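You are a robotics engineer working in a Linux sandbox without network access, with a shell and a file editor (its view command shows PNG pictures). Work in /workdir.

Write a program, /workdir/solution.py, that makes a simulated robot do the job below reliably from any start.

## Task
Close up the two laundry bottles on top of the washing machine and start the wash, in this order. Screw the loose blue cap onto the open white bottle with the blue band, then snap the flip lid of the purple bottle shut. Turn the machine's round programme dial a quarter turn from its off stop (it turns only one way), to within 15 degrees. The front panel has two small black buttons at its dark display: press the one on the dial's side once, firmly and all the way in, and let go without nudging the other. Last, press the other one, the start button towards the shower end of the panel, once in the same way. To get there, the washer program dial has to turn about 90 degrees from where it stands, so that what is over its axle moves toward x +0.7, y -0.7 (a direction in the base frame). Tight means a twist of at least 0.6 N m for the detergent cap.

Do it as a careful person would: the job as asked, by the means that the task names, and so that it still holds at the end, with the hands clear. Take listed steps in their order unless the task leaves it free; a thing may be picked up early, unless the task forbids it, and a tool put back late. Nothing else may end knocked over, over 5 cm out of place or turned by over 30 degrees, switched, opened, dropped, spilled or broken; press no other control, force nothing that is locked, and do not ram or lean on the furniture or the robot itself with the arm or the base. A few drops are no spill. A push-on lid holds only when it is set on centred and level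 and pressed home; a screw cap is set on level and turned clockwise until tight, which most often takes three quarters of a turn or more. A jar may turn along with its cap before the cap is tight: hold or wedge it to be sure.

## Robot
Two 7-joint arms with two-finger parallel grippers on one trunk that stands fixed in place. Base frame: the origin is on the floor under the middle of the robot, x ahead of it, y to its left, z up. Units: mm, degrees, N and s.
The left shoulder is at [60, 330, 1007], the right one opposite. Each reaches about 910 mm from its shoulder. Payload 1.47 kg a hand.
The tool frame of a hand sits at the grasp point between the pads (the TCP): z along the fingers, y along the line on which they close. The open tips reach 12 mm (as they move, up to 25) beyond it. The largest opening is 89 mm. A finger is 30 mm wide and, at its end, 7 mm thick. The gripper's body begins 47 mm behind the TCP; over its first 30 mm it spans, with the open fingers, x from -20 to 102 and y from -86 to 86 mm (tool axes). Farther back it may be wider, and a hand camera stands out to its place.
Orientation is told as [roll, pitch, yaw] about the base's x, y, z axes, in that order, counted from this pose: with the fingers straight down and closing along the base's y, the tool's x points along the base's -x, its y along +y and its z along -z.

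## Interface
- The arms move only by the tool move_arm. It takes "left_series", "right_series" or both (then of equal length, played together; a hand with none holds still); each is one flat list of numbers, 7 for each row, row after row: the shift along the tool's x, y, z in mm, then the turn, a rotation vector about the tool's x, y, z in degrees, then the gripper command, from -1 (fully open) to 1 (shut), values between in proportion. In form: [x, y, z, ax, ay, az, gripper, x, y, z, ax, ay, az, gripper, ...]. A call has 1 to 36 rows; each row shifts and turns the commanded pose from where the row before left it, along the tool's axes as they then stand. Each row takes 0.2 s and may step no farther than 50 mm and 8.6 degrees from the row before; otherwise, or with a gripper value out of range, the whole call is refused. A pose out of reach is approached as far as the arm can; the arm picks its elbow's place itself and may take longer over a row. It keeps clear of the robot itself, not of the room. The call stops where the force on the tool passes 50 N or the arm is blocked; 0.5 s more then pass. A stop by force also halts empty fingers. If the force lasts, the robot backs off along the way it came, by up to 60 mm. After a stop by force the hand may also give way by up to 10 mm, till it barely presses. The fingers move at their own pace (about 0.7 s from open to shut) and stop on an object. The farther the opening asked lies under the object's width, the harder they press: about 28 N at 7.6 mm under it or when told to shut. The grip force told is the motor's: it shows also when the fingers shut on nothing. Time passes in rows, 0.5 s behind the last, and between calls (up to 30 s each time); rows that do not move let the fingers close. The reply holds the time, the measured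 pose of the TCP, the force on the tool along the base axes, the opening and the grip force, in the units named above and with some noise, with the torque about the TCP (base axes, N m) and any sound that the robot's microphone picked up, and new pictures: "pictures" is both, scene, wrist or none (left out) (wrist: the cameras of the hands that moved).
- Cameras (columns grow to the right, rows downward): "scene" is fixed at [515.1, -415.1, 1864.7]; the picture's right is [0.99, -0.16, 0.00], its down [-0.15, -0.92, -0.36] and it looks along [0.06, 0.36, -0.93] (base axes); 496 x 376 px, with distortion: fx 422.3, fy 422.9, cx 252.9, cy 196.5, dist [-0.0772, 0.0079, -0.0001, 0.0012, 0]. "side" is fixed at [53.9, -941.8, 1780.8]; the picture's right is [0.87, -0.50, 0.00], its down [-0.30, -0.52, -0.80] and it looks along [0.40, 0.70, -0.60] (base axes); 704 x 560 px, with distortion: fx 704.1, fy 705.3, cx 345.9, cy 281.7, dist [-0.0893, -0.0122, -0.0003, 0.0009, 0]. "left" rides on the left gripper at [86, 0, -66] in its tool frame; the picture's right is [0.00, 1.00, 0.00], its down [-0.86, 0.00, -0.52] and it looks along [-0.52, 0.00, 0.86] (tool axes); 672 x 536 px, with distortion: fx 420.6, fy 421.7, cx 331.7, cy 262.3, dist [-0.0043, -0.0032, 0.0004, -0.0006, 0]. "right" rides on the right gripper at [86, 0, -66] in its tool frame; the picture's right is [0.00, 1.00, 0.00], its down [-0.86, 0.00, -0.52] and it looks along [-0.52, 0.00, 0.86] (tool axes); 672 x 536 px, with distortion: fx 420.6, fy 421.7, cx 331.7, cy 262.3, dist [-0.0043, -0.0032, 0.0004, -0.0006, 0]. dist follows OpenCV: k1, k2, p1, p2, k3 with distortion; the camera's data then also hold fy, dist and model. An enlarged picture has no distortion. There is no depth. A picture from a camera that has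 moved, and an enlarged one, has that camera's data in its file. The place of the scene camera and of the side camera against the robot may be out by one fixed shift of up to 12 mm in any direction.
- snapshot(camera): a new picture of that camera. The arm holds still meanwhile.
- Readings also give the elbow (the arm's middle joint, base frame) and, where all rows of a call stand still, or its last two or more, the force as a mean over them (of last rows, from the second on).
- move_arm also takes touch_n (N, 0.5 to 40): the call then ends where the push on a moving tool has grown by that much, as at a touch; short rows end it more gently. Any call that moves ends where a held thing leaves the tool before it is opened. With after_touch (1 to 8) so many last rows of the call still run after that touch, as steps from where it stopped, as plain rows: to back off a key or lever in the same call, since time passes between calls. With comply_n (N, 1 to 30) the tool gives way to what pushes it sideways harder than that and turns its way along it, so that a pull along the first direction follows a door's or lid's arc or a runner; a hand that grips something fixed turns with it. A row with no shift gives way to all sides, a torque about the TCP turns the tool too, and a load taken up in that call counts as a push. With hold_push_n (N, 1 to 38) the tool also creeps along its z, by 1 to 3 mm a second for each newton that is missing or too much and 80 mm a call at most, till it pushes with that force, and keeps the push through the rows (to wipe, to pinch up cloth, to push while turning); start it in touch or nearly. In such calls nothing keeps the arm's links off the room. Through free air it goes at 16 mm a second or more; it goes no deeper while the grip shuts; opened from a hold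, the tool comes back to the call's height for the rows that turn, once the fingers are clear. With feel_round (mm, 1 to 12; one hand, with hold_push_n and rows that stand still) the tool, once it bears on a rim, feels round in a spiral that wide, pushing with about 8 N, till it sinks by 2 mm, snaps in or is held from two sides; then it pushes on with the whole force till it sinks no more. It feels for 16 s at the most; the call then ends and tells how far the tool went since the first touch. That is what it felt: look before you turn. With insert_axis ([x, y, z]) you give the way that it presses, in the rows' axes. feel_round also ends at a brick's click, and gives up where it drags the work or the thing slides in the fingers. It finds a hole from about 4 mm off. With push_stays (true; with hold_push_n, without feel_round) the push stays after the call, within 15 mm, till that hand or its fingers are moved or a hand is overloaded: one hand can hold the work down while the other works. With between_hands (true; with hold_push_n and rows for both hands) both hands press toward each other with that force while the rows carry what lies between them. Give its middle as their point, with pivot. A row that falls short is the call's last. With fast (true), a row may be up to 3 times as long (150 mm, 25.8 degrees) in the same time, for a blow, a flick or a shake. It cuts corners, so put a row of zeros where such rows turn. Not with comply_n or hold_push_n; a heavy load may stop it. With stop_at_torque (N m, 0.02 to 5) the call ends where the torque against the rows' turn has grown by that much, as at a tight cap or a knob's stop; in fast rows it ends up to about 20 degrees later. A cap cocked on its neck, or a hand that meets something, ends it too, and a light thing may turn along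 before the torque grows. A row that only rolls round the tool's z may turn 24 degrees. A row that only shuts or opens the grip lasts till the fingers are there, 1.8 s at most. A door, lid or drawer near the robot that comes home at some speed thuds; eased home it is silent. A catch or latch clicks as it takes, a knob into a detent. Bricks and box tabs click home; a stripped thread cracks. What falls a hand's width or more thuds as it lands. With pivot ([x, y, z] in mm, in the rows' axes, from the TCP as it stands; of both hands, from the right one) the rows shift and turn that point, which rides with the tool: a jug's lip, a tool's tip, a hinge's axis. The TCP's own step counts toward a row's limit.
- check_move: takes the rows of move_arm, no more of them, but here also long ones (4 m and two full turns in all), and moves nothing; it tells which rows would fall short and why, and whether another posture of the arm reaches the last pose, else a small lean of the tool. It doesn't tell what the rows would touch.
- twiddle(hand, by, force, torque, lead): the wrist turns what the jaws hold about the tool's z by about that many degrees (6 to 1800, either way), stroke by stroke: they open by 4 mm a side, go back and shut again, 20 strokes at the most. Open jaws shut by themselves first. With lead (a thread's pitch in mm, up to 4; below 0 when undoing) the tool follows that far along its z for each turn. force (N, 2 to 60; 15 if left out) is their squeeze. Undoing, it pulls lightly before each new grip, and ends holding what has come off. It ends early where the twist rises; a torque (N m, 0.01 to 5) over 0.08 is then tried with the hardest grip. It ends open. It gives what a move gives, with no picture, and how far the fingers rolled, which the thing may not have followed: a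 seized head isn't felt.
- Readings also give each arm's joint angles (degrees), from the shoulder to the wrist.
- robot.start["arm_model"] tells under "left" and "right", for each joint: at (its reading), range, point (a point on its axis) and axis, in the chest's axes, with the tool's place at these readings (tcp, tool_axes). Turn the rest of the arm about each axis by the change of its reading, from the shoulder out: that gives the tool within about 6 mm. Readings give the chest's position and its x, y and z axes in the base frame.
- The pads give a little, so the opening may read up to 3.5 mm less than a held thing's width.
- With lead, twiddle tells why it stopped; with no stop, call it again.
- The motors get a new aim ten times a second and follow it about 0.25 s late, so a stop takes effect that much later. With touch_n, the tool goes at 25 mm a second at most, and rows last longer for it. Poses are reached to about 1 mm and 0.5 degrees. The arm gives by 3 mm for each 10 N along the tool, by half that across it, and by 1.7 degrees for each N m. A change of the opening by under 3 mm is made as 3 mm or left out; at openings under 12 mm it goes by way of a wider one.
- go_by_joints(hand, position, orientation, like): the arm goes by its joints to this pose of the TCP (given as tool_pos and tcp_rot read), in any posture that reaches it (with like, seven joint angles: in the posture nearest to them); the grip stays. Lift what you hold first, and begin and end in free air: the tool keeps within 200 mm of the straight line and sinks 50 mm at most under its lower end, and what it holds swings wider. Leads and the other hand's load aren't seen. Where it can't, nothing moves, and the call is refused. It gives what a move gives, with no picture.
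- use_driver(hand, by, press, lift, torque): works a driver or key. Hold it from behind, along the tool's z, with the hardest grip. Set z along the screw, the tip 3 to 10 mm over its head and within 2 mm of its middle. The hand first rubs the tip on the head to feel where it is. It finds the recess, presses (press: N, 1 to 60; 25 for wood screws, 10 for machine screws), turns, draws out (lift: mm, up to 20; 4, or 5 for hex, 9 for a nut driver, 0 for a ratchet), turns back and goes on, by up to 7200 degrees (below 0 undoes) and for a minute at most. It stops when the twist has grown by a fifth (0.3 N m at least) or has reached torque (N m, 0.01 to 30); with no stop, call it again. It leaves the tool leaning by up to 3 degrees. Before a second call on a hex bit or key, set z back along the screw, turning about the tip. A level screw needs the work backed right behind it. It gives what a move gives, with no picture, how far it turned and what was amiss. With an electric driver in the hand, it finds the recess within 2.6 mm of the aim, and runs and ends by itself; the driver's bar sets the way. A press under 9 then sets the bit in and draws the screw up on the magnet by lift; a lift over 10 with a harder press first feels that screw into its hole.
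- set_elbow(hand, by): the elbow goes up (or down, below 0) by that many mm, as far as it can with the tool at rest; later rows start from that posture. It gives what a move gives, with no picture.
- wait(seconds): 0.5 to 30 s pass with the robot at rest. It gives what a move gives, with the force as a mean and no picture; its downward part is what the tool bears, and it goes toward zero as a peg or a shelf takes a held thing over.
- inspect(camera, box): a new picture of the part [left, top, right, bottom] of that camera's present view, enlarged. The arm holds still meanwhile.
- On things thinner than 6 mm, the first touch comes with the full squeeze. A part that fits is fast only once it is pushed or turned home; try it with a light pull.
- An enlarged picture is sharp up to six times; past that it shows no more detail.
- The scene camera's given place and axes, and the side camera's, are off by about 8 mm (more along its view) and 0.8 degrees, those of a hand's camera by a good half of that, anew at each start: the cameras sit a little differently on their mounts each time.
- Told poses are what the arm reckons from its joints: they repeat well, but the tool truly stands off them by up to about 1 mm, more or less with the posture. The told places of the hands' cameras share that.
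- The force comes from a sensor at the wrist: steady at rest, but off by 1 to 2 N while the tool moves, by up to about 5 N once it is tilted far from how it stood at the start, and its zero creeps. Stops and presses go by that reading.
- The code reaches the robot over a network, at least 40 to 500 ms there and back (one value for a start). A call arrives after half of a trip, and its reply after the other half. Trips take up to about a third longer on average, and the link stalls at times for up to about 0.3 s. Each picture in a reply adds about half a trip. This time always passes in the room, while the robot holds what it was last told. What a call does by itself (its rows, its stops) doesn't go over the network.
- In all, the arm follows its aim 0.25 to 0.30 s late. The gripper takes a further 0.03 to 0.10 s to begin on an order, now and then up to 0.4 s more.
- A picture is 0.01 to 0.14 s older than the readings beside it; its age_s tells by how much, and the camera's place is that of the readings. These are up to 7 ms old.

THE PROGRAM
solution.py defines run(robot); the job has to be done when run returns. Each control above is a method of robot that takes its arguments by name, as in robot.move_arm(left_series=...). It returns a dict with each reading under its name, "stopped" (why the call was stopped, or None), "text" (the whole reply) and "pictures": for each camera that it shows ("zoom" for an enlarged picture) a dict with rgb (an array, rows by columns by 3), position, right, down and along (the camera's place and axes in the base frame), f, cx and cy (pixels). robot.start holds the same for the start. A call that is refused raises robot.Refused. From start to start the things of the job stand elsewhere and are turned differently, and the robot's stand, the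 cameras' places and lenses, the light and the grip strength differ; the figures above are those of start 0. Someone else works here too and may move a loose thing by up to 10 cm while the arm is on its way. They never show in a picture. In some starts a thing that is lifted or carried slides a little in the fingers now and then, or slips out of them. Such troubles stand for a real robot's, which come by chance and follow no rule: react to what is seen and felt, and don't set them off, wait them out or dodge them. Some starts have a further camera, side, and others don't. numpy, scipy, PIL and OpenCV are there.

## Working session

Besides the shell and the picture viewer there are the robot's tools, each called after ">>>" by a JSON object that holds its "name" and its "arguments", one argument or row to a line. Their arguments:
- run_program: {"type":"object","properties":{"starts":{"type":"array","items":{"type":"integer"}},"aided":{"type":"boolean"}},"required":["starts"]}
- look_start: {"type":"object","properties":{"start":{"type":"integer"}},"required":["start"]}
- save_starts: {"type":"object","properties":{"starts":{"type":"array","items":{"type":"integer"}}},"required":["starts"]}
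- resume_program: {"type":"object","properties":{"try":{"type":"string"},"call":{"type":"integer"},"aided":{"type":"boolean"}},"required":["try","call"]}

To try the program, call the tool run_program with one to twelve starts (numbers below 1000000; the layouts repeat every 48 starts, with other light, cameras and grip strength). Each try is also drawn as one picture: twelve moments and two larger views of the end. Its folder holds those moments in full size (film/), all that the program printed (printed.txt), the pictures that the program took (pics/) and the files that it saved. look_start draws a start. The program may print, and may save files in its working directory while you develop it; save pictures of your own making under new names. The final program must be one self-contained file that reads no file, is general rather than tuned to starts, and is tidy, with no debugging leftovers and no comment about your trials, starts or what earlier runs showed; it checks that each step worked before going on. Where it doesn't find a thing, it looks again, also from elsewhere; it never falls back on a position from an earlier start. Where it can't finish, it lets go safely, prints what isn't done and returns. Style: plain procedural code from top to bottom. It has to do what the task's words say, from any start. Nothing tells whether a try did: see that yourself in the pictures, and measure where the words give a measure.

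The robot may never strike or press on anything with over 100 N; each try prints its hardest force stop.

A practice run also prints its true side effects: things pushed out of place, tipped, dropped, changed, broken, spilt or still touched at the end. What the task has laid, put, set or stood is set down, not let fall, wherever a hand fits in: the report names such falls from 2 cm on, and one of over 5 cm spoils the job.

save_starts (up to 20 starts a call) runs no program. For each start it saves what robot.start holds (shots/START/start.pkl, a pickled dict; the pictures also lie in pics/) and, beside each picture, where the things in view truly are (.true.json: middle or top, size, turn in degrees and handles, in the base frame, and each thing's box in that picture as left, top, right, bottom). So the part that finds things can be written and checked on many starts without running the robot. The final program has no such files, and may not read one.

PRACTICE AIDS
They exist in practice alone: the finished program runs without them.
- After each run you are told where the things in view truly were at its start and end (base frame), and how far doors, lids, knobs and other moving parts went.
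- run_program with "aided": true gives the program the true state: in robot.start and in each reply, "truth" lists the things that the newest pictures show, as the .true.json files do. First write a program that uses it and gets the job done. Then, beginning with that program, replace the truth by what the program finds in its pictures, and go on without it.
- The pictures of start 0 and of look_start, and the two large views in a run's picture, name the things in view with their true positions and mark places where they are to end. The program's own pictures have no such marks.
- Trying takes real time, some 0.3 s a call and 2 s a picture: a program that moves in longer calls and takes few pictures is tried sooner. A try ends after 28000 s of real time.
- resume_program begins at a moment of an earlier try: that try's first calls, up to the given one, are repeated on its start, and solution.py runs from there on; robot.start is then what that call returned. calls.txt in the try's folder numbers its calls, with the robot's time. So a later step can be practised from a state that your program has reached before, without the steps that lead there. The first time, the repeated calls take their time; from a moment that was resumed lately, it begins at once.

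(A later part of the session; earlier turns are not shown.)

```bash
cd /workdir && cat p2_vision.py
```

```text
# ------------------------------------------------------------------ cameras

def view_of(picture, hand=None):
    """A picture with its camera (pose in the base frame), its colour channels and the depth of the arms in it."""
    pose = shift(picture["position"])
    pose[:3, :3] = Rotation.from_matrix(np.c_[picture["right"], picture["down"], picture["along"]]).as_matrix()
    view = SimpleNamespace(pose=pose @ now.mounts.get(hand, np.eye(4)), dist=picture.get("dist", np.zeros(5)),
                           focal=np.array([picture["f"], picture.get("fy", picture["f"])]),
                           centre=np.array([picture["cx"], picture["cy"]]))
    rgb = cv2.GaussianBlur(picture["rgb"].astype(np.float32), (0, 0), 0.7)
    grey = rgb.mean(2)
    white = np.median(rgb[grey >= np.percentile(grey, 65)], axis=0)
    red, green, blue = np.moveaxis(rgb * (white.mean() / white), 2, 0)
    level = rgb.max(2) + 25
    view.channels = {"dark": -np.sqrt(grey / 128), "red": (red - np.maximum(green, blue)) / level,
                     "blue": np.clip(np.minimum(blue - red, 2.5 * (green - red)) / level, 0, 0.4) * 2,
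                     "purple": np.clip(np.minimum(red - green, (blue - green) / 1.5) / level, 0, 0.2) * 4}
    view.depth = np.full(grey.shape, 1e5, np.float32)
    spheres = [body_spheres(each, joints(each)[None], opening(each)) for each in HANDS]
    seen = placed(np.linalg.inv(view.pose) @ now.washer, np.concatenate([each[0][0] for each in spheres]))
    for centre, radius in sorted(zip(seen, np.concatenate([each[1] for each in spheres])), key=lambda s: -s[0][2]):
        if centre[2] > 2 * radius:
            pixel = tuple(int(value) for value in pixels_of(view, centre))
            cv2.circle(view.depth, pixel, int(view.focal[0] * radius / centre[2]), float(centre[2] - radius), -1)
    return view


def pixels_of(view, seen):
    """Pixels of points that are given in the camera's own axes."""
    k1, k2, p1, p2, k3 = view.dist
    x, y = (np.clip(seen[..., axis] / np.maximum(seen[..., 2], 1.0), -1.3, 1.3) for axis in (0, 1))
    square = x * x + y * y
    swell = 1 + square * (k1 + square * (k2 + square * k3)) + 2 * p1 * y + 2 * p2 * x
    return np.stack([x * swell + p2 * square, y * swell + p1 * square], -1) * view.focal + view.centre


def from_camera(view, pose):
    return np.linalg.inv(view.pose) @ now.washer @ pose


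def project(view, pose, points):
    return pixels_of(view, placed(from_camera(view, pose), points))


def eye(view, pose):
    """The camera's place in the frame of a thing."""
    return np.linalg.inv(from_camera(view, pose))[:3, 3]


def lookup(view, channel, seen):
    """The channel's values at points in the camera's axes; not a number where they are hidden or out of view."""
    column, row = np.moveaxis(np.rint(pixels_of(view, seen)).astype(int), -1, 0)
    height, width = view.depth.shape
    inside = (column >= 3) & (column < width - 3) & (row >= 3) & (row < height - 3) & (seen[..., 2] > 20)
    column, row = column * inside, row * inside
    return np.where(inside & (view.depth[row, column] > seen[..., 2]), view.channels[channel][row, column], np.nan)


# ------------------------------------------------------------------ fitting models to pictures

def standing(places, height):
    """Upright poses from rows of x, y and turn."""
    poses = np.tile(shift((0, 0, height)), (len(places), 1, 1))
    poses[:, :2, 3] = places[:, :2]
    poses[:, :3, :3] = Rotation.from_euler("z", places[:, 2], degrees=True).as_matrix()
    return poses


def contrast(views, poses, probes):
    """How well a model fits at each pose. Each probe is a channel, points that are high in it,
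    as many points that are low in it, a weight, and the side from which it shows (or None)."""
    total = np.zeros(len(poses))
    for view in views:
        frames = from_camera(view, poses).astype(np.float32)
        eyes = -np.einsum("nji,nj->ni", frames[:, :3, :3], frames[:, :3, 3])
        for channel, high, low, weight, side in probes:
            seen = np.float32([high, low])[:, None] @ frames[:, :3, :3].transpose(0, 2, 1) + frames[:, None, :3, 3]
            steps = np.tanh(4 * np.subtract(*lookup(view, channel, seen)))
            if side is not None:
                steps *= ((eyes[:, None] - high) * side).sum(-1) > 40
            total += weight * np.nan_to_num(steps).mean(1)
    return total


def search(views, places, height, probes, spread, count=3):
    """The few best, distinct upright poses for a model near the given places (x, y, turn)."""
    def scores_at(some):
        return np.concatenate([contrast(views, standing(part, height), probes)
                               for part in np.array_split(some, 1 + len(some) // 4000)])

    scores = scores_at(places)
    best = np.argsort(-scores)[:80]
    places, scores = places[best], scores[best]
    for scale in (0.6, 0.5, 0.35, 0.25, 0.15):
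        tried = places + scale * np.array(spread) * now.random.normal(size=(12, *places.shape))
        tried[0] = places
        scores = scores_at(tried.reshape(-1, 3)).reshape(12, -1)
        places, scores = tried[scores.argmax(0), np.arange(len(places))], scores.max(0)
    found = []
    for pose in standing(places[np.argsort(-scores)], height):
        if all(np.abs(placed(pose, 30 * X) - placed(other, 30 * X)).max() > 15 for other in found):
            found.append(pose)
    return found[:count]


def line(first, last, count):
    return np.linspace(first, last, count)


def edge_along(view, pose, channel, points, inward):
    """An edge along a run of points, with the channel high on the side towards which inward leads."""
    pixels = project(view, pose, points)
    along = np.gradient(pixels, axis=0)
    normals = along[:, ::-1] * (1, -1) / (np.linalg.norm(along, axis=1, keepdims=True) + 1e-9)
    normals *= np.sign(((pixels - project(view, pose, points + inward)) * normals).sum(1, keepdims=True))
    return channel, points, normals


def silhouette(view, pose, channel, solid, behind=(), count=60):
    """The edge round a convex solid, with the channel high inside, but for the parts that overlap other solids."""
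    pixels = project(view, pose, solid)
    hull = cv2.convexHull(pixels.astype(np.float32), returnPoints=False)[:, 0]
    hull = np.r_[hull, hull[0]]
    length = np.r_[0, np.cumsum(np.linalg.norm(np.diff(pixels[hull], axis=0), axis=1))]
    points = np.stack([np.interp(np.linspace(0, length[-1], count, endpoint=False), length, column)
                       for column in solid[hull].T], 1)
    _, points, normals = edge_along(view, pose, channel, points, 0.05 * (solid.mean(0) - points))
    free = np.ones(count, bool)
    for other in behind:
        border = cv2.convexHull(project(view, pose, other).astype(np.float32))
        free &= [cv2.pointPolygonTest(border, tuple(pixel), True) < -3 for pixel in project(view, pose, points)]
    return channel, points[free], normals[free]


def find_edges(view, pose, channel, points, normals, reach):
    """Look across an edge, up to reach pixels each way, for the steepest fall of the channel.
    Returns the points in view, their normals, the edge's pixels and whether it is distinct there."""
    visible = ~np.isnan(lookup(view, channel, placed(from_camera(view, pose), points)))
    points, normals, offsets = points[visible], normals[visible], np.arange(-reach - 1, reach + 1.1, 0.25)
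    across = project(view, pose, points)[:, None] + offsets[:, None] * normals[:, None]
    values = map_coordinates(view.channels[channel], [across[..., 1], across[..., 0]], order=1, mode="nearest")
    fall, offsets = values[:, :-8] - values[:, 8:], offsets[4:-4]
    peak = (fall * np.exp(-0.7 * (offsets / reach) ** 2)).argmax(1)
    height = fall[np.arange(len(peak)), peak]
    weights = np.clip(fall - 0.6 * height[:, None], 0, None) * (np.abs(offsets - offsets[peak, None]) <= 2) + 1e-9
    offset = (weights * offsets).sum(1) / weights.sum(1)
    return points, normals, project(view, pose, points) + offset[:, None] * normals, height > 0.035


def align(view, pose, outline, doubt, reach, least_seen=0.3):
    """Move a model till its outline lies on the edges in a view. doubt tells how far off it may be in each of its
    three shifts and three turns, reach how far (mm) to look. Returns the pose and the share of the outline
    in view that was met; at least the part least_seen of the outline counts as in view."""
    def moved(values):
        change = shift(values[:3] * doubt[:3])
        change[:3, :3] = Rotation.from_rotvec(values[3:6] * doubt[3:], degrees=True).as_matrix()
        return pose @ change

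    def misses(values):
        return ((project(view, moved(values), points) - pixels) * normals).sum(1) + 0.3 * values[6]

    values = np.zeros(7)
    for part in (1, 0.6, 0.3, 0.15, 0):
        guess = moved(values)
        edges, camera = outline(view, guess), eye(view, guess)
        distance = np.median(np.concatenate([[300], *(np.linalg.norm(edge[1] - camera, axis=1) for edge in edges)]))
        found = [find_edges(view, guess, *edge, np.clip(part * reach * view.focal[0] / distance, 2.5, 50))
                 for edge in edges]
        points, normals, pixels, distinct = (np.concatenate(column) for column in zip(*found))
        values = least_squares(lambda v: np.r_[np.arctan(misses(v)[distinct] / (1 + 4 * part)), v], values, ftol=1e-4).x
    met = distinct & (np.abs(misses(values)) < 1.6)
    return moved(values), met.sum() / max(len(met), least_seen * sum(len(edge[1]) for edge in edges), 20)


# ------------------------------------------------------------------ the hands' cameras and the washer

def calibrate(hand, picture):
    """Find how a hand's camera really sits on its mount, from its open fingers wherever they had a bright ground."""
    now.brightest[hand] = np.maximum(now.brightest.get(hand, 0), picture["rgb"].mean(2, np.float32))
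    view = view_of(picture)
    view.pose, view.depth = now.washer, np.full(view.depth.shape, np.inf)
    view.channels = {"dark": -cv2.GaussianBlur(now.brightest[hand], (0, 0), 0.3) / 400}
    runs = [(line(first, last, count) * (1, side, 1), (5, 47 * side, -5))
            for side in (1, -1) for first, last, count in FINGER_EDGES]
    runs = [(placed(np.linalg.inv(MOUNT), run), placed(np.linalg.inv(MOUNT), middle)) for run, middle in runs]

    def outline(_, pose):
        return [edge_along(view, pose, "dark", run, 0.05 * (middle - run)) for run, middle in runs]

    probes = [("dark", points - np.c_[normals, np.zeros(len(points))] * 1.5,
               points + np.c_[normals, np.zeros(len(points))] * 1.5, len(points), None)
              for _, points, normals in outline(view, np.eye(4))]
    guesses = np.array([shift(each) for each in np.mgrid[-18:19:2, -18:19:2, -30:31:3].reshape(3, -1).T])
    rough = guesses[contrast([view], guesses, probes).argmax()]
    pose, met = align(view, rough, outline, (2.2, 2.2, 5, 0.28, 0.28, 0.28), 3)
    if met > now.mount_fit[hand]:
        now.mounts[hand], now.mount_fit[hand] = np.linalg.inv(pose), met


def snapshot(hand):
    picture = call("snapshot", camera=hand)["pictures"][hand]
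    if now.mount_fit[hand] < 0.97 and opening(hand) > FULL_OPENING - 0.6:
        calibrate(hand, picture)
    return view_of(picture, hand)


def display_sides(count):
    (left, right), (low, high) = DISPLAY
    return [(line((left, 0, low + 4), (left, 0, high - 4), count // 2), X),
            (line((right, 0, low + 4), (right, 0, high - 4), count // 2), -X),
            (line((left + 4, 0, low), (right - 4, 0, low), count), Z),
            (line((left + 4, 0, high), (right - 4, 0, high), count), -Z)]


def top_sides(count):
    left, right = TOP_SIDES
    return [(line((left, 20, TOP), (left, TOP_DEPTH - 30, TOP), count), X),
            (line((right, 20, TOP), (right, TOP_DEPTH - 30, TOP), count), -X),
            (line((left + 20, 0, TOP), (right - 20, 0, TOP), 2 * count), Y)]


def washer_probes(gap):
    """The top is brighter than what lies round it; the display and the door's ring are darker."""
    spokes = ring(np.zeros(3), 1, X, Z, 10)
    return [("dark", np.concatenate([run - gap * inward for run, inward in top_sides(4)]),
             np.concatenate([run + gap * inward for run, inward in top_sides(4)]), 1.5, None),
            ("dark", np.concatenate([run + gap * inward for run, inward in display_sides(4)]),
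             np.concatenate([run - min(gap, 12) * inward for run, inward in display_sides(4)]), 0.7, -Y),
            ("dark", (0, -38, 495) + 200 * spokes, (0, -45, 495) + 165 * spokes, 0.5, -Y)]


def display_outline(view, pose):
    return [edge_along(view, pose, "dark", run, inward) for run, inward in display_sides(20)]


def panel_outline(view, pose):
    """The display, and the far half of the dial's rim; its near half mirrors the room."""
    dial = np.concatenate([ring(DIAL + depth * Y, radius, X, Z) for depth, radius in DIAL_SECTIONS])
    channel, points, normals = silhouette(view, pose, "dark", dial, count=80)
    far = (points - DIAL) @ unit((eye(view, pose) - DIAL) * (1, 0, 1)) < 0
    return [(channel, points[far], normals[far]), *display_outline(view, pose)]


def washer_outline(view, pose):
    sides = [edge_along(view, pose, "dark", run, -inward) for run, inward in top_sides(20)[:2]]
    return sides + (display_outline(view, pose) if eye(view, pose)[1] < -100 else [])


def find_washer(views):
    """Returns the washer's pose in the present frame and how well it fits."""
    x, y, facing = np.mgrid[200:1000:40, -800:801:40, 0:360:8].reshape(3, -1)
    in_front = y * np.cos(np.radians(facing)) - x * np.sin(np.radians(facing)) > 100
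    places = np.c_[x, y, facing][in_front & (np.hypot(x, y) < 1000)].astype(float)
    rough = search(views, places, 0, washer_probes(25), (40, 40, 8), 12)
    places = np.array([(pose[0, 3], pose[1, 3], np.degrees(np.arctan2(pose[1, 0], pose[0, 0]))) for pose in rough])
    pose = search(views, np.repeat(places, 6, 0), 0, washer_probes(9), (14, 14, 2.5), 1)[0]
    return pose, contrast(views, pose[None], washer_probes(9))[0]
```

```bash
cd /workdir && cat p3_things.py; cat dbg.py; cat lg.sh
```

```text
# ------------------------------------------------------------------ the things on the washer

def drum(radius, low, high):
    return np.r_[ring(low * Z, radius), ring(high * Z, radius)]


def cap_outline(view, pose):
    return [silhouette(view, pose, "blue", drum(CAP_RADIUS, 0.5, CAP_HEIGHT - 0.5))]


def on_side():
    """The cap's own frame over its foot when it lies on its side."""
    return shift(CAP_RADIUS * Z) @ turn(Y, 90) @ shift(-CAP_HEIGHT / 2 * Z)


def lying_cap_outline(view, pose):
    return [silhouette(view, pose, "blue", placed(on_side(), drum(CAP_RADIUS, 0.5, CAP_HEIGHT - 0.5)))]


def is_hollow(view, cap):
    """Whether the cap's end that faces the view is its open one: a bright rim round a dark inside."""
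    rings = np.array([ring(CAP_HEIGHT * Z, CAP_RADIUS - inset) for inset in (0.4, 1, 1.6, 4)])
    *rim, inside = -lookup(view, "dark", placed(from_camera(view, cap), rings))
    return np.nanmedian(inside / np.max(rim, 0)) < 0.65


def mouth_outline(view, pose):
    rim, way = ring(MOUTH_HEIGHT * Z, MOUTH_RADIUS), unit(eye(view, pose) - MOUTH_HEIGHT * Z)
    return [silhouette(view, pose, "dark", rim, count=40)] if way[2] > 0.2 else []


def label_outline(view, pose):
    """The lower edge and the sides of the white bottle's blue band, and the upper edge of its blue stripe."""
    camera = eye(view, pose)
    half = np.arccos(BOTTLE_RADIUS / max(np.hypot(*camera[:2]), 50))
    angles = np.arctan2(camera[1], camera[0]) + half * np.linspace(-1, 1, 20)
    arc = BOTTLE_RADIUS * np.c_[np.cos(angles), np.sin(angles), 0 * angles]
    slant = (np.hypot(*camera[:2]) - BOTTLE_RADIUS) / np.linalg.norm(camera - BAND[0] * Z)
    edges = [edge_along(view, pose, "blue", arc[2:-2] + BAND[0] * Z, Z)] if slant > 0.2 else []
    if unit(camera - STRIPE * Z)[2] < 0.85:
        edges += [edge_along(view, pose, "blue", line(end + BAND[0] * Z, end + BAND[1] * Z, 6), -unit(end))
                  for end in arc[[0, -1]]] + [edge_along(view, pose, "blue", arc[2:-2] + STRIPE * Z, -Z)]
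    return edges


def bottle_outline(view, pose):
    if now.cap_height is None:
        return label_outline(view, pose) + mouth_outline(view, pose)
    return label_outline(view, pose) + [silhouette(view, pose, "blue", drum(CAP_RADIUS, 0.5, CAP_HEIGHT - 0.5)
                                                   + now.cap_height * Z)]


def lid_pose(angle):
    return turn(X, -angle, HINGE)


def purple_solids(angle):
    """Body, collar and lid of the purple bottle, with the lid open by an angle."""
    spokes = ring(np.zeros(3), 1)
    return [np.concatenate([spokes * (wide, deep, 0) + height * Z for height, wide, deep in PURPLE_SECTIONS]),
            drum(COLLAR_RADIUS, *COLLAR), placed(lid_pose(angle), drum(COLLAR_RADIUS, *LID))]


def purple_outline(view, pose):
    body, collar, lid = purple_solids(now.lid_angle)
    channel, points, normals = silhouette(view, pose, "purple", body, [collar, lid], 50)
    above_label = points[:, 2] > PURPLE_SECTIONS[0][0] + 2
    return [(channel, points[above_label], normals[above_label]),
            silhouette(view, pose, "purple", collar, [body, lid], 50),
            silhouette(view, pose, "purple", lid, [body, collar], 50)]


def cap_probes(height):
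    return [("blue", ring((height + CAP_HEIGHT) * Z, 13, count=10), ring((height + 14) * Z, 36, count=10), 1, None)]


def lying_cap_probes():
    middle, spokes = CAP_HEIGHT / 2 * Z, ring(np.zeros(3), 1, count=8)
    inside = np.concatenate([middle + 15 * spokes + side * 6 * Z for side in (-1, 0, 1)])
    outside = np.concatenate([middle + 18 * spokes - 24 * Z, middle + 32 * spokes, middle + 18 * spokes + 24 * Z])
    return [("blue", placed(on_side(), inside), placed(on_side(), outside), 1, None)]


def bottle_probes():
    spokes = ring(np.zeros(3), 1, count=12)
    band = [("blue", BOTTLE_RADIUS * spokes + 28 * Z, BOTTLE_RADIUS * spokes + height * Z, 1.5, spokes)
            for height in (6, 62)]
    if now.cap_height is not None:
        return band + cap_probes(now.cap_height)
    return band + [("dark", 8 * spokes + MOUTH_HEIGHT * Z, 27 * spokes + MOUTH_HEIGHT * Z, 0.7, Z)]


def purple_probes():
    body, collar, lid = purple_solids(now.lid_angle)
    middle = 175 * Z
    return [("purple", middle + 0.7 * (body[48::12] - middle), middle + 1.5 * (body[48::12] - middle), 1, None),
            ("purple", lid.mean(0) + 0.5 * (lid[::12] - lid.mean(0)), lid.mean(0) + 1.9 * (lid[::12] - lid.mean(0)),
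             0.6, None)]


def locate(view, last, outline, probes, turns=(0,)):
    """A model's pose on the washer's top, and how well it fits. It is sought where it last was, then all over."""
    turning = len(turns) > 1
    doubt = (10, 10, 1, 0, 0, 5 * turning)
    if last is not None:
        pose, met = align(view, last, outline, doubt, 10)
        if met > 0.7:
            return pose, met
    places = np.stack(np.meshgrid(np.arange(*TOP_SIDES, 12), np.arange(10, TOP_DEPTH, 12), turns), -1).reshape(-1, 3)
    fits = [align(view, rough, outline, doubt, 10, 0.9)
            for rough in search([view], places, TOP, probes, (12, 12, 30 * turning))]
    fits = [(pose, met) for pose, met in fits if abs(pose[0, 3]) < TOP_SIDES[1] and 0 < pose[1, 3] < TOP_DEPTH + 20]
    return max(fits, key=lambda fit: fit[1], default=(None, 0))


def sight(name, view):
    """The pose of a thing as the view shows it, or None. A cap that has fallen may lie on its side."""
    last = now.things.get(name)
    if name == "panel":
        pose, met = align(view, last, panel_outline, (2, 0.4, 2, 0, 0, 0.1), 6)
        return pose if met > 0.6 else None
    models = {"cap": (cap_outline, cap_probes(0)), "bottle": (bottle_outline, bottle_probes()),
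              "purple": (purple_outline, purple_probes(), range(0, 360, 30))}
    pose, met = locate(view, last, *models[name])
    if name == "cap" and now.cap_fell:
        lying_pose, lying_met = locate(view, last, lying_cap_outline, lying_cap_probes(), range(0, 180, 30))
        if max(met, lying_met - 0.12) > 0.6:
            now.cap_lying = lying_met > met + 0.12
            pose, met = (lying_pose, lying_met) if now.cap_lying else (pose, met)
    return raised(pose, TOP - pose[2, 3]) if met > 0.6 else None


def look(hand, name):
    """Look with a hand's camera and note the pose of the named thing, and of any other that has been moved.
    Returns whether the named one was seen."""
    now.view = snapshot(hand)
    seen = {each: sight(each, now.view) for each in {*now.things} - {"panel"} | {name}}
    for each, pose in seen.items():
        if pose is not None and (each == name or apart(pose[:3, 3], now.things[each][:3, 3]) > 15):
            now.things[each] = pose
    return seen[name] is not None


def viewpoint(target, heading, dip, distance):
    """The tool pose from which a hand's camera has the target just above the fingers."""
    return aimed(target, heading, dip) @ shift((0.45 * (distance + 66) - 86, 0, -distance))


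def viewpoints(hands):
    """Take a hand from one place to the next that overlooks the washer, and give the view from each."""
    for headings, dip, distance in (((10, 25), 21, 480), ((55, 70), 25, 430), ((20, 50, 80), 50, 350),
                                    ((-25, -10), 25, 430), ((85, 100), 15, 400)):
        routes = [[viewpoint((20, 120, TOP + 110), heading, dip + more, distance - less)]
                  for heading in headings for more in (0, 8) for less in (0, 60)]
        try:
            yield snapshot(enter(choose_among(hands, routes, least=25)).hand)
        except Trouble:
            continue


def survey(names, hands=HANDS):
    """Find the named things anew. One that is not found stays an obstacle where it was last seen."""
    before = {name: now.things.pop(name) for name in names if name in now.things}
    for view in viewpoints(hands):
        for name in names:
            pose = None if name in now.things else sight(name, view)
            if pose is not None:
                now.things[name] = pose
        if all(name in now.things for name in names):
            return
    missing, now.things = [name for name in names if name not in now.things], before | now.things
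    raise Trouble("not found: " + ", ".join(missing))


def find_everything():
    now.washer = find_washer([view_of(picture, camera) for camera, picture in now.robot.start["pictures"].items()])[0]
    for view in viewpoints(HANDS):
        rough = search([view], now.random.normal(0, (20, 20, 2), (400, 3)), 0, washer_probes(9), (14, 14, 2.5), 1)[0]
        pose, met = align(view, rough, washer_outline, (15, 15, 0, 0, 0, 2), 15, 0.6)
        if met > 0.55:
            now.washer = now.washer @ pose
            seen = {name: sight(name, view) for name in ("bottle", "cap", "purple")}
            now.things = {name: pose for name, pose in seen.items() if pose is not None}
            if len(now.things) < len(seen):
                survey([name for name in seen if name not in now.things])
            return
    raise Trouble("not found: washer")


def find_panel():
    """Look at the panel from close by, and set the washer's frame by it."""
    for target, dips in (((150, 0, 783), (0, 10)), ((110, 0, 783), (20, 30))):
        ways = [(heading, dip, distance) for heading in range(0, 51, 10) for dip in dips for distance in (170, 220)]
        plan = enter(choose_among(HANDS, [[viewpoint(target, *way)] for way in ways],
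                                  [0.3 * heading + 0.05 * distance for heading, _, distance in ways], least=15))
        pose, met = align(snapshot(plan.hand), np.eye(4), panel_outline, (8, 8, 2, 0, 0, 0.7), 16, 0.7)
        if met > 0.7:
            now.washer = now.washer @ pose
            now.things = {name: np.linalg.inv(pose) @ each for name, each in now.things.items()} | {"panel": np.eye(4)}
            return
    raise Trouble("not found: panel")


# ---- development logging (not part of the final program)
import pickle as _pk, time as _tm, sys as _sys
np.set_printoptions(precision=1, suppress=True, linewidth=200)
_n = [0]; _truth = {}; _robot_true = [None]
def true_frame(things):
    dial = [t for t in things if t["name"] == "washer program dial"]
    if not dial: return None
    n = unit(dial[0]["axis"]); T = np.eye(4); T[:3, 0] = n[1], -n[0], 0; T[:3, 1] = n; T[:2, 3] = dial[0]["pivot"][:2]
    return T
def _note(things):
    out = []
    for t in things or []:
        if any(k in t["name"] for k in ("detergent", "wool", "washer")) and t["centre"][2] < 1350:
            v = (tuple(t["centre"]), t.get("yaw"), t.get("tilt"), t.get("now")); old = _truth.get(t["name"])
            if old is not None and old != v and (np.abs(np.subtract(old[0], v[0])).max() > 1 or old[2:] != v[2:] or abs((old[1] or 0) - (v[1] or 0)) > 2):
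                out.append("%s%s%s" % (t["name"].replace("detergent ", "").replace("washer ", ""), placed(to_washer(), t["centre"]).round(0), [x for x in v[1:] if x is not None]))
            _truth[t["name"]] = v
    if out: print("   TRUE", " ".join(out))
    if _robot_true[0] is None and things: _robot_true[0] = true_frame(things)
_plain_call = call
def call(control, **arguments):
    if _n[0] == 0: _note(now.robot.start.get("truth")); _pk.dump(now.robot.start, open("start.pkl", "wb"))
    _n[0] += 1
    try: r = _plain_call(control, **arguments)
    except Trouble:
        print("#%d SLIP" % _n[0], now.reading["heard"], now.reading["stopped"]); _note(now.reading.get("truth")); raise
    hands = [h for h in HANDS if h + "_series" in arguments or arguments.get("hand") == h]
    opts = {k: v for k, v in arguments.items() if not k.endswith("series") and k not in ("position", "orientation", "like", "hand", "insert_axis")}
    if control not in ("go_by_joints", "snapshot") or r["stopped"]:
        f = _sys._getframe(1); names = []
        while f and f.f_code.co_name != "run": names.append(f.f_code.co_name); f = f.f_back
        msg = "#%d t%.0f %s %s" % (_n[0], r["time"], "/".join([x for x in names[::-1] if x not in ("play", "glide", "move", "<lambda>", "<genexpr>", "enter")][-2:]), opts or "")
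        for h in hands:
            msg += " %s p%s F%s Tz%.2f w%.1f" % (h[0], tool(h)[:3, 3], force(h), torque(h)[2], opening(h))
        print(msg, r["heard"], "STOP " + str(r["stopped"])[:90] if r["stopped"] else "")
    if r.get("pictures"):
        _pk.dump(dict(r, washer=now.washer, things=dict(now.things), mounts=dict(now.mounts), cap_height=now.cap_height, lid_angle=now.lid_angle, holding=dict(now.holding), cap_fell=now.cap_fell, cap_lying=now.cap_lying), open("s%03d.pkl" % _n[0], "wb"))
    if control != "go_by_joints": _note(r.get("truth"))
    return r
_plain_sight, _plain_align, _last = sight, align, [0]
def align(*a, **k):
    r = _plain_align(*a, **k); _last[0] = max(_last[0], r[1]); return r
def sight(name, view):
    _last[0] = 0; p = _plain_sight(name, view)
    key = {"bottle": "detergent bottle", "cap": "detergent cap", "purple": "wool wash"}.get(name)
    err = ""
    if p is not None and key in _truth: err = " err%s" % ((p[:3, 3] - placed(to_washer(), _truth[key][0]))[:2])
    if p is not None and name == "panel" and _robot_true[0] is not None:
        E = np.linalg.inv(_robot_true[0]) @ now.washer @ p; err = " err dial%s start%s" % (placed(E, DIAL) - DIAL, placed(E, BUTTONS["start"]) - BUTTONS["start"])
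    if p is not None or _last[0] > 0.4: print("   see#%d %s %.2f %s%s" % (_n[0], name, _last[0], "none" if p is None else "lying " * int(name == "cap" and now.cap_lying) + "%s yaw%.1f" % (p[:3, 3], np.degrees(np.arctan2(p[1, 0], p[0, 0]))), err))
    return p
_plain_go = go_to
def go_to(plan):
    n, t = _n[0], _tm.process_time(); ok = _plain_go(plan); z = plan.route[0][:3, 2]
    print("   go %s %s head%.0f dip%.0f gap%.0f res%.0f score%.0f calls%d cpu%.1f" % (plan.hand, ok, np.degrees(np.arctan2(z[0], z[1])), np.degrees(np.arcsin(np.clip(-z[2], -1, 1))), plan.gap, plan.reserve, plan.score, _n[0] - n, _tm.process_time() - t))
    return ok
_plain_find = find_everything
def find_everything():
    _plain_find()
    if _robot_true[0] is not None:
        E = np.linalg.inv(_robot_true[0]) @ now.washer; print("washer err", E[:3, 3], "%.2f" % np.degrees(np.arctan2(E[1, 0], E[0, 0])), {h: round(now.mount_fit[h], 2) for h in HANDS})
_plain_panel = find_panel
def find_panel():
    _plain_panel()
    if _robot_true[0] is not None:
        E = np.linalg.inv(_robot_true[0]) @ now.washer; print("panel err dial%s start%s" % (placed(E, DIAL) - DIAL, placed(E, BUTTONS["start"]) - BUTTONS["start"]), "%.2f" % _last[0])
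_plain_cih = cap_in_hand
def cap_in_hand(hand, guess):
    _last[0] = 0; p, rows = _plain_cih(hand, guess); d = np.linalg.inv(guess) @ p
    print("in hand %.2f" % _last[0], d[:3, 3], "tilt %.1f" % np.degrees(np.arcsin(d[0, 2])), "rows", rows); return p, rows
_plain_rim = rim_contact
def rim_contact(hand):
    d = _plain_rim(hand); print("rim contact", d); return d
_plain_hollow = is_hollow
def is_hollow(view, cap):
    d = _plain_hollow(view, cap); print("hollow", d); return d
_plain_pointer = pointer_angle
def pointer_angle():
    a = _plain_pointer(); print("pointer %.1f" % a); return a
_plain_digits, _dig = digits, [None]
def digits():
    d = _plain_digits()
    if _dig[0] is not None: print("digits change %.2f hidden %.2f" % (np.mean(np.abs(d - _dig[0]) > 0.4), np.isnan(d).mean()))
    _dig[0] = d; return d
_plain_run = run
def run(robot):
    import io, contextlib, traceback
    with open("log.txt", "w") as f, contextlib.redirect_stdout(f):
        try: _plain_run(robot)
        except Exception: print("CRASH", traceback.format_exc())
    lines = open("log.txt").read().split("\n"); print("\n".join(l[:200] for l in lines if l.startswith(("Trouble", "Not done", "All done", "CRASH"))))
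#!/bin/sh
cat $(ls -d /workdir/runs/$1* | head -1)/log.txt | grep -E -e "${2:-.}" | grep -v "set_opening" | cut -c1-${3:-170}
```

>>> {"name": "run_program", "arguments": {
  "starts": [3035,2,3,0,6,9137,10154,11171],
  "aided": true
}}

```text
start 3035: the program ran to its end; ended at 282 s after 157 calls; force stops 0; side effects: none; picture: runs/026_start3035/film.png
truly, at the start (base frame, mm): detergent bottle middle [516.0, 102.0, 945.0], turned -30.0 degrees; wool wash flip lid middle [808.0, -97.0, 1098.0], turned to 120.0 degrees (shut 0.0, open 150.0); washer program dial middle [589.0, -184.0, 783.0], turned to 0.0 degrees (shut 0.0, open 310.0); washer temperature button middle [696.0, -269.0, 758.0], slid to -0.0 (shut 0.0, open 3.0); washer start button middle [776.0, -349.0, 758.0], slid to -0.0 (shut 0.0, open 3.0); toilet roll middle [821.0, 211.0, 1172.0], turned -72.0 degrees; detergent cap middle [636.0, -71.0, 861.0], turned -135.0 degrees; toilet roll middle [827.0, 205.0, 1027.0], turned -41.0 degrees
truly, at the end (base frame, mm): detergent bottle middle [517.0, 101.0, 945.0], turned -32.0 degrees; wool wash flip lid middle [785.0, -121.0, 1087.0], turned to -0.0 degrees (shut 0.0, open 150.0); washer program dial middle [589.0, -184.0, 783.0], turned to 89.3 degrees (shut 0.0, open 310.0); washer temperature button middle [696.0, -269.0, 758.0], slid to -0.0 (shut 0.0, open 3.0); washer start button middle [776.0, -349.0, 758.0], slid to -0.0 (shut 0.0, open 3.0); wool wash middle [785.0, -120.0, 967.0], turned -45.0 degrees; washer door middle [598.0, -177.0, 495.0], turned to 0.0 degrees (shut 0.0, open 125.0); scent bead jar middle [936.0, -124.0, 917.0], turned -135.0 degrees
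truly, parts that move: wool wash flip lid turns from 0 (shut) to 150 (open) degrees: 120 at the start, -0 to 120 on the way, -0 at the end; washer program dial turns from 0 (shut) to 310 (open) degrees: 0 at the start, 0 to 89.3 on the way, 89.3 at the end; washer temperature button slides from 0 (shut) to 3 (open) mm: -0 at the start, -0 to 2.9 on the way, -0 at the end; washer start button slides from 0 (shut) to 3 (open) mm: -0 at the start, -0 to 2.8 on the way, -0 at the end; detergent drawer slides from 0 (shut) to 170 (open) mm: 0 at the start, 0 to 0 on the way, 0 at the end; washer door turns from 0 (shut) to 125 (open) degrees: 0 at the start, 0 to 0 on the way, 0 at the end
All done.

start 2: the program ran to its end; ended at 337 s after 177 calls; force stops 0; side effects: none; picture: runs/026_start2/film.png
truly, at the start (base frame, mm): detergent bottle middle [559.0, 207.0, 945.0], turned -170.0 degrees; wool wash flip lid middle [808.0, -27.0, 1098.0], turned to 120.0 degrees (shut 0.0, open 150.0); washer program dial middle [589.0, -113.0, 783.0], turned to 0.0 degrees (shut 0.0, open 310.0); washer temperature button middle [696.0, -198.0, 758.0], slid to -0.0 (shut 0.0, open 3.0); washer start button middle [776.0, -278.0, 758.0], slid to -0.0 (shut 0.0, open 3.0)
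truly, at the end (base frame, mm): detergent bottle middle [558.0, 205.0, 945.0], turned -171.0 degrees; wool wash flip lid middle [785.0, -50.0, 1087.0], turned to -0.0 degrees (shut 0.0, open 150.0); washer program dial middle [589.0, -113.0, 783.0], turned to 89.8 degrees (shut 0.0, open 310.0); washer temperature button middle [696.0, -198.0, 758.0], slid to -0.0 (shut 0.0, open 3.0); washer start button middle [776.0, -278.0, 758.0], slid to -0.0 (shut 0.0, open 3.0); wool wash middle [785.0, -49.0, 967.0], turned -45.0 degrees; detergent cap middle [558.0, 205.0, 1032.0], turned -116.0 degrees; toilet roll middle [925.0, 188.0, 1172.0], turned -25.0 degrees; jar lid middle [936.0, -54.0, 991.0], turned -135.0 degrees; toilet roll middle [821.0, 282.0, 1172.0], turned -72.0 degrees; toilet roll middle [914.0, 199.0, 1027.0], turned 53.0 degrees; toilet roll middle [827.0, 276.0, 1027.0], turned -41.0 degrees; toilet roll middle [992.0, 113.0, 1027.0], turned 147.0 degrees; scent bead jar middle [936.0, -54.0, 917.0], turned -135.0 degrees; toilet roll middle [909.0, 197.0, 929.0], turned 6.0 degrees; washer door middle [598.0, -106.0, 495.0], turned to 0.0 degrees (shut 0.0, open 125.0)
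truly, parts that move: wool wash flip lid turns from 0 (shut) to 150 (open) degrees: 120 at the start, -0 to 120 on the way, -0 at the end; washer program dial turns from 0 (shut) to 310 (open) degrees: 0 at the start, 0 to 89.8 on the way, 89.8 at the end; washer temperature button slides from 0 (shut) to 3 (open) mm: -0 at the start, -0 to 2.9 on the way, -0 at the end; washer start button slides from 0 (shut) to 3 (open) mm: -0 at the start, -0 to 2.9 on the way, -0 at the end; detergent drawer slides from 0 (shut) to 170 (open) mm: 0 at the start, 0 to 0 on the way, 0 at the end; washer door turns from 0 (shut) to 125 (open) degrees: 0 at the start, 0 to 0 on the way, 0 at the end
Trouble: the cap has slipped out of the fingers
All done.

start 3: the program ran to its end; ended at 305 s after 169 calls; force stops 0; side effects: none; picture: runs/026_start3/film.png
truly, at the start (base frame, mm): detergent bottle middle [767.0, 72.0, 945.0], turned 108.0 degrees; wool wash flip lid middle [772.0, -62.0, 1098.0], turned to 120.0 degrees (shut 0.0, open 150.0); washer program dial middle [554.0, -149.0, 783.0], turned to 0.0 degrees (shut 0.0, open 310.0); washer temperature button middle [660.0, -233.0, 758.0], slid to -0.0 (shut 0.0, open 3.0); washer start button middle [740.0, -313.0, 758.0], slid to -0.0 (shut 0.0, open 3.0)
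truly, at the end (base frame, mm): detergent bottle middle [752.0, 71.0, 945.0], turned 106.0 degrees; wool wash flip lid middle [749.0, -85.0, 1087.0], turned to -0.0 degrees (shut 0.0, open 150.0); washer program dial middle [554.0, -149.0, 783.0], turned to 89.8 degrees (shut 0.0, open 310.0); washer temperature button middle [660.0, -233.0, 758.0], slid to -0.0 (shut 0.0, open 3.0); washer start button middle [740.0, -313.0, 758.0], slid to -0.0 (shut 0.0, open 3.0); detergent cap middle [752.0, 71.0, 1032.0], turned -93.0 degrees; wool wash middle [750.0, -85.0, 967.0], turned -45.0 degrees; toilet roll middle [792.0, 241.0, 1027.0], turned -41.0 degrees; toilet roll middle [879.0, 163.0, 1027.0], turned 53.0 degrees; toilet roll middle [786.0, 247.0, 1172.0], turned -72.0 degrees; toilet roll middle [889.0, 153.0, 1172.0], turned -25.0 degrees; jar lid middle [901.0, -89.0, 991.0], turned -135.0 degrees; toilet roll middle [874.0, 161.0, 929.0], turned 6.0 degrees; toilet roll middle [957.0, 77.0, 1027.0], turned 147.0 degrees; toilet roll middle [795.0, 247.0, 929.0], turned -88.0 degrees; scent bead jar middle [901.0, -89.0, 917.0], turned -135.0 degrees
truly, parts that move: wool wash flip lid turns from 0 (shut) to 150 (open) degrees: 120 at the start, -0 to 120 on the way, -0 at the end; washer program dial turns from 0 (shut) to 310 (open) degrees: 0 at the start, 0 to 89.8 on the way, 89.8 at the end; washer temperature button slides from 0 (shut) to 3 (open) mm: -0 at the start, -0 to 2.9 on the way, -0 at the end; washer start button slides from 0 (shut) to 3 (open) mm: -0 at the start, -0 to 2.9 on the way, -0 at the end; left tall cabinet door turns from 0 (shut) to 105 (open) degrees: 0 at the start, 0 to 0 on the way, 0 at the end; detergent drawer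 slides from 0 (shut) to 170 (open) mm: 0 at the start, 0 to 0 on the way, 0 at the end; washer door turns from 0 (shut) to 125 (open) degrees: 0 at the start, 0 to 0 on the way, 0 at the end
All done.

start 0: the program ran to its end; ended at 318 s after 171 calls; force stops 0; side effects: none; picture: runs/026_start0/film.png
truly, at the start (base frame, mm): detergent bottle middle [537.0, 81.0, 945.0], turned -37.0 degrees; wool wash flip lid middle [843.0, -62.0, 1098.0], turned to 120.0 degrees (shut 0.0, open 150.0); washer program dial middle [625.0, -149.0, 783.0], turned to 0.0 degrees (shut 0.0, open 310.0); washer temperature button middle [731.0, -233.0, 758.0], slid to -0.0 (shut 0.0, open 3.0); washer start button middle [811.0, -313.0, 758.0], slid to -0.0 (shut 0.0, open 3.0); detergent cap middle [672.0, -35.0, 861.0], turned -135.0 degrees; toilet roll middle [856.0, 247.0, 1172.0], turned -72.0 degrees
truly, at the end (base frame, mm): detergent bottle middle [536.0, 79.0, 945.0], turned -40.0 degrees; wool wash flip lid middle [820.0, -85.0, 1087.0], turned to -0.0 degrees (shut 0.0, open 150.0); washer program dial middle [625.0, -149.0, 783.0], turned to 91.9 degrees (shut 0.0, open 310.0); washer temperature button middle [731.0, -233.0, 758.0], slid to -0.0 (shut 0.0, open 3.0); washer start button middle [811.0, -313.0, 758.0], slid to -0.0 (shut 0.0, open 3.0); wool wash middle [820.0, -85.0, 966.0], turned -45.0 degrees; washer door middle [634.0, -141.0, 495.0], turned to 0.0 degrees (shut 0.0, open 125.0); scent bead jar middle [972.0, -89.0, 917.0], turned -135.0 degrees
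truly, parts that move: wool wash flip lid turns from 0 (shut) to 150 (open) degrees: 120 at the start, -0 to 120 on the way, -0 at the end; washer program dial turns from 0 (shut) to 310 (open) degrees: 0 at the start, 0 to 91.9 on the way, 91.9 at the end; washer temperature button slides from 0 (shut) to 3 (open) mm: -0 at the start, -0 to 2.8 on the way, -0 at the end; washer start button slides from 0 (shut) to 3 (open) mm: -0 at the start, -0 to 2.9 on the way, -0 at the end; detergent drawer slides from 0 (shut) to 170 (open) mm: 0 at the start, 0 to 0 on the way, 0 at the end; washer door turns from 0 (shut) to 125 (open) degrees: 0 at the start, 0 to 0 on the way, 0 at the end
All done.

start 6: the program ran to its end; ended at 359 s after 168 calls; force stops 0; side effects: none; picture: runs/026_start6/film.png
truly, at the start (base frame, mm): detergent bottle middle [637.0, 176.0, 945.0], turned 130.0 degrees; wool wash flip lid middle [808.0, -27.0, 1098.0], turned to 120.0 degrees (shut 0.0, open 150.0); washer program dial middle [589.0, -113.0, 783.0], turned to 0.0 degrees (shut 0.0, open 310.0); washer temperature button middle [696.0, -198.0, 758.0], slid to -0.0 (shut 0.0, open 3.0); washer start button middle [776.0, -278.0, 758.0], slid to -0.0 (shut 0.0, open 3.0)
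truly, at the end (base frame, mm): detergent bottle middle [635.0, 176.0, 945.0], turned 128.0 degrees; wool wash flip lid middle [785.0, -50.0, 1087.0], turned to -0.0 degrees (shut 0.0, open 150.0); washer program dial middle [589.0, -113.0, 783.0], turned to 90.3 degrees (shut 0.0, open 310.0); washer temperature button middle [696.0, -198.0, 758.0], slid to -0.0 (shut 0.0, open 3.0); washer start button middle [776.0, -278.0, 758.0], slid to -0.0 (shut 0.0, open 3.0); wool wash middle [785.0, -49.0, 967.0], turned -45.0 degrees; washer door middle [598.0, -106.0, 495.0], turned to 0.0 degrees (shut 0.0, open 125.0); scent bead jar middle [936.0, -54.0, 917.0], turned -135.0 degrees
truly, parts that move: wool wash flip lid turns from 0 (shut) to 150 (open) degrees: 120 at the start, -0 to 120 on the way, -0 at the end; washer program dial turns from 0 (shut) to 310 (open) degrees: 0 at the start, 0 to 90.3 on the way, 90.3 at the end; washer temperature button slides from 0 (shut) to 3 (open) mm: -0 at the start, -0 to 2.9 on the way, -0 at the end; washer start button slides from 0 (shut) to 3 (open) mm: -0 at the start, -0 to 2.8 on the way, -0 at the end; detergent drawer slides from 0 (shut) to 170 (open) mm: 0 at the start, 0 to 0 on the way, 0 at the end; left tall cabinet door turns from 0 (shut) to 105 (open) degrees: 0 at the start, 0 to 0 on the way, 0 at the end; washer door turns from 0 (shut) to 125 (open) degrees: 0 at the start, 0 to 0 on the way, 0 at the end
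Trouble: the cap has slipped out of the fingers
All done.

start 9137: the program ran to its end; ended at 241 s after 129 calls; force stops 0; side effects: none; picture: runs/026_start9137/film.png
truly, at the start (base frame, mm): detergent bottle middle [575.0, 108.0, 945.0], turned 101.0 degrees; wool wash flip lid middle [808.0, -27.0, 1098.0], turned to 120.0 degrees (shut 0.0, open 150.0); washer program dial middle [589.0, -113.0, 783.0], turned to 0.0 degrees (shut 0.0, open 310.0); washer temperature button middle [696.0, -198.0, 758.0], slid to -0.0 (shut 0.0, open 3.0); washer start button middle [776.0, -278.0, 758.0], slid to -0.0 (shut 0.0, open 3.0)
truly, at the end (base frame, mm): detergent bottle middle [576.0, 110.0, 945.0], turned 94.0 degrees; wool wash flip lid middle [785.0, -50.0, 1087.0], turned to -0.0 degrees (shut 0.0, open 150.0); washer program dial middle [589.0, -113.0, 783.0], turned to 89.9 degrees (shut 0.0, open 310.0); washer temperature button middle [696.0, -198.0, 758.0], slid to -0.0 (shut 0.0, open 3.0); washer start button middle [776.0, -278.0, 758.0], slid to -0.0 (shut 0.0, open 3.0); detergent cap middle [576.0, 110.0, 1032.0], turned -127.0 degrees; wool wash middle [785.0, -49.0, 967.0], turned -45.0 degrees; toilet roll middle [925.0, 188.0, 1172.0], turned -25.0 degrees; jar lid middle [936.0, -54.0, 991.0], turned -135.0 degrees; toilet roll middle [821.0, 282.0, 1172.0], turned -72.0 degrees; toilet roll middle [914.0, 199.0, 1027.0], turned 53.0 degrees; toilet roll middle [827.0, 276.0, 1027.0], turned -41.0 degrees; toilet roll middle [992.0, 113.0, 1027.0], turned 147.0 degrees; scent bead jar middle [936.0, -54.0, 917.0], turned -135.0 degrees; toilet roll middle [909.0, 197.0, 929.0], turned 6.0 degrees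; toilet roll middle [991.0, 114.0, 929.0], turned 100.0 degrees
truly, parts that move: wool wash flip lid turns from 0 (shut) to 150 (open) degrees: 120 at the start, -0 to 120 on the way, -0 at the end; washer program dial turns from 0 (shut) to 310 (open) degrees: 0 at the start, 0 to 90 on the way, 89.9 at the end; washer temperature button slides from 0 (shut) to 3 (open) mm: -0 at the start, -0 to 2.9 on the way, -0 at the end; washer start button slides from 0 (shut) to 3 (open) mm: -0 at the start, -0 to 2.9 on the way, -0 at the end; detergent drawer slides from 0 (shut) to 170 (open) mm: 0 at the start, 0 to 0 on the way, 0 at the end; washer door turns from 0 (shut) to 125 (open) degrees: 0 at the start, 0 to 0 on the way, 0 at the end
All done.

start 10154: the program ran to its end; ended at 309 s after 180 calls; force stops 0; side effects: none; picture: runs/026_start10154/film.png
truly, at the start (base frame, mm): detergent bottle middle [684.0, 116.0, 945.0], turned 134.0 degrees; wool wash flip lid middle [808.0, -27.0, 1098.0], turned to 120.0 degrees (shut 0.0, open 150.0); washer program dial middle [589.0, -114.0, 783.0], turned to 0.0 degrees (shut 0.0, open 310.0); washer temperature button middle [696.0, -198.0, 758.0], slid to -0.0 (shut 0.0, open 3.0); washer start button middle [776.0, -278.0, 758.0], slid to -0.0 (shut 0.0, open 3.0)
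truly, at the end (base frame, mm): detergent bottle middle [683.0, 114.0, 945.0], turned 132.0 degrees; wool wash flip lid middle [785.0, -50.0, 1087.0], turned to -0.0 degrees (shut 0.0, open 150.0); washer program dial middle [589.0, -114.0, 783.0], turned to 90.6 degrees (shut 0.0, open 310.0); washer temperature button middle [696.0, -198.0, 758.0], slid to -0.0 (shut 0.0, open 3.0); washer start button middle [776.0, -278.0, 758.0], slid to -0.0 (shut 0.0, open 3.0); wool wash middle [785.0, -49.0, 967.0], turned -45.0 degrees; washer door middle [598.0, -106.0, 495.0], turned to 0.0 degrees (shut 0.0, open 125.0); scent bead jar middle [936.0, -54.0, 917.0], turned -135.0 degrees
truly, parts that move: wool wash flip lid turns from 0 (shut) to 150 (open) degrees: 120 at the start, -0 to 120 on the way, -0 at the end; washer program dial turns from 0 (shut) to 310 (open) degrees: 0 at the start, 0 to 90.6 on the way, 90.6 at the end; washer temperature button slides from 0 (shut) to 3 (open) mm: -0 at the start, -0 to 2.8 on the way, -0 at the end; washer start button slides from 0 (shut) to 3 (open) mm: -0 at the start, -0 to 2.9 on the way, -0 at the end; detergent drawer slides from 0 (shut) to 170 (open) mm: 0 at the start, 0 to 0 on the way, 0 at the end; washer door turns from 0 (shut) to 125 (open) degrees: 0 at the start, 0 to 0 on the way, 0 at the end
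All done.

start 11171: the program ran to its end; ended at 274 s after 159 calls; force stops 0; side effects: none; picture: runs/026_start11171/film.png
truly, at the start (base frame, mm): detergent bottle middle [468.0, 139.0, 945.0], turned 43.0 degrees; wool wash flip lid middle [737.0, -97.0, 1098.0], turned to 120.0 degrees (shut 0.0, open 150.0); washer program dial middle [519.0, -184.0, 783.0], turned to 0.0 degrees (shut 0.0, open 310.0); washer temperature button middle [625.0, -269.0, 758.0], slid to -0.0 (shut 0.0, open 3.0); washer start button middle [705.0, -349.0, 758.0], slid to -0.0 (shut 0.0, open 3.0); toilet roll middle [750.0, 211.0, 1172.0], turned -72.0 degrees; detergent cap middle [566.0, -71.0, 861.0], turned -135.0 degrees; wool wash middle [714.0, -120.0, 966.0], turned -45.0 degrees; toilet roll middle [757.0, 205.0, 1027.0], turned -41.0 degrees; toilet roll middle [854.0, 117.0, 1172.0], turned -25.0 degrees; left tall cabinet door middle [668.0, 184.0, 1586.0], turned to 0.0 degrees (shut 0.0, open 105.0); toilet roll middle [844.0, 128.0, 1027.0], turned 53.0 degrees
truly, at the end (base frame, mm): detergent bottle middle [471.0, 138.0, 945.0], turned 41.0 degrees; wool wash flip lid middle [714.0, -121.0, 1087.0], turned to -0.0 degrees (shut 0.0, open 150.0); washer program dial middle [519.0, -184.0, 783.0], turned to 89.3 degrees (shut 0.0, open 310.0); washer temperature button middle [625.0, -269.0, 758.0], slid to -0.0 (shut 0.0, open 3.0); washer start button middle [705.0, -349.0, 758.0], slid to -0.0 (shut 0.0, open 3.0); wool wash middle [714.0, -120.0, 967.0], turned -45.0 degrees; washer door middle [527.0, -177.0, 495.0], turned to 0.0 degrees (shut 0.0, open 125.0); detergent cap middle [471.0, 138.0, 1032.0], turned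 -106.0 degrees; scent bead jar middle [866.0, -124.0, 917.0], turned -135.0 degrees
truly, parts that move: wool wash flip lid turns from 0 (shut) to 150 (open) degrees: 120 at the start, -0 to 120 on the way, -0 at the end; washer program dial turns from 0 (shut) to 310 (open) degrees: 0 at the start, 0 to 89.3 on the way, 89.3 at the end; washer temperature button slides from 0 (shut) to 3 (open) mm: -0 at the start, -0 to 2.8 on the way, -0 at the end; washer start button slides from 0 (shut) to 3 (open) mm: -0 at the start, -0 to 2.9 on the way, -0 at the end; left tall cabinet door turns from 0 (shut) to 105 (open) degrees: 0 at the start, 0 to 0 on the way, 0 at the end; detergent drawer slides from 0 (shut) to 170 (open) mm: 0 at the start, 0 to 0 on the way, 0 at the end; washer door turns from 0 (shut) to 125 (open) degrees: 0 at the start, 0 to 0 on the way, 0 at the end
All done.
```

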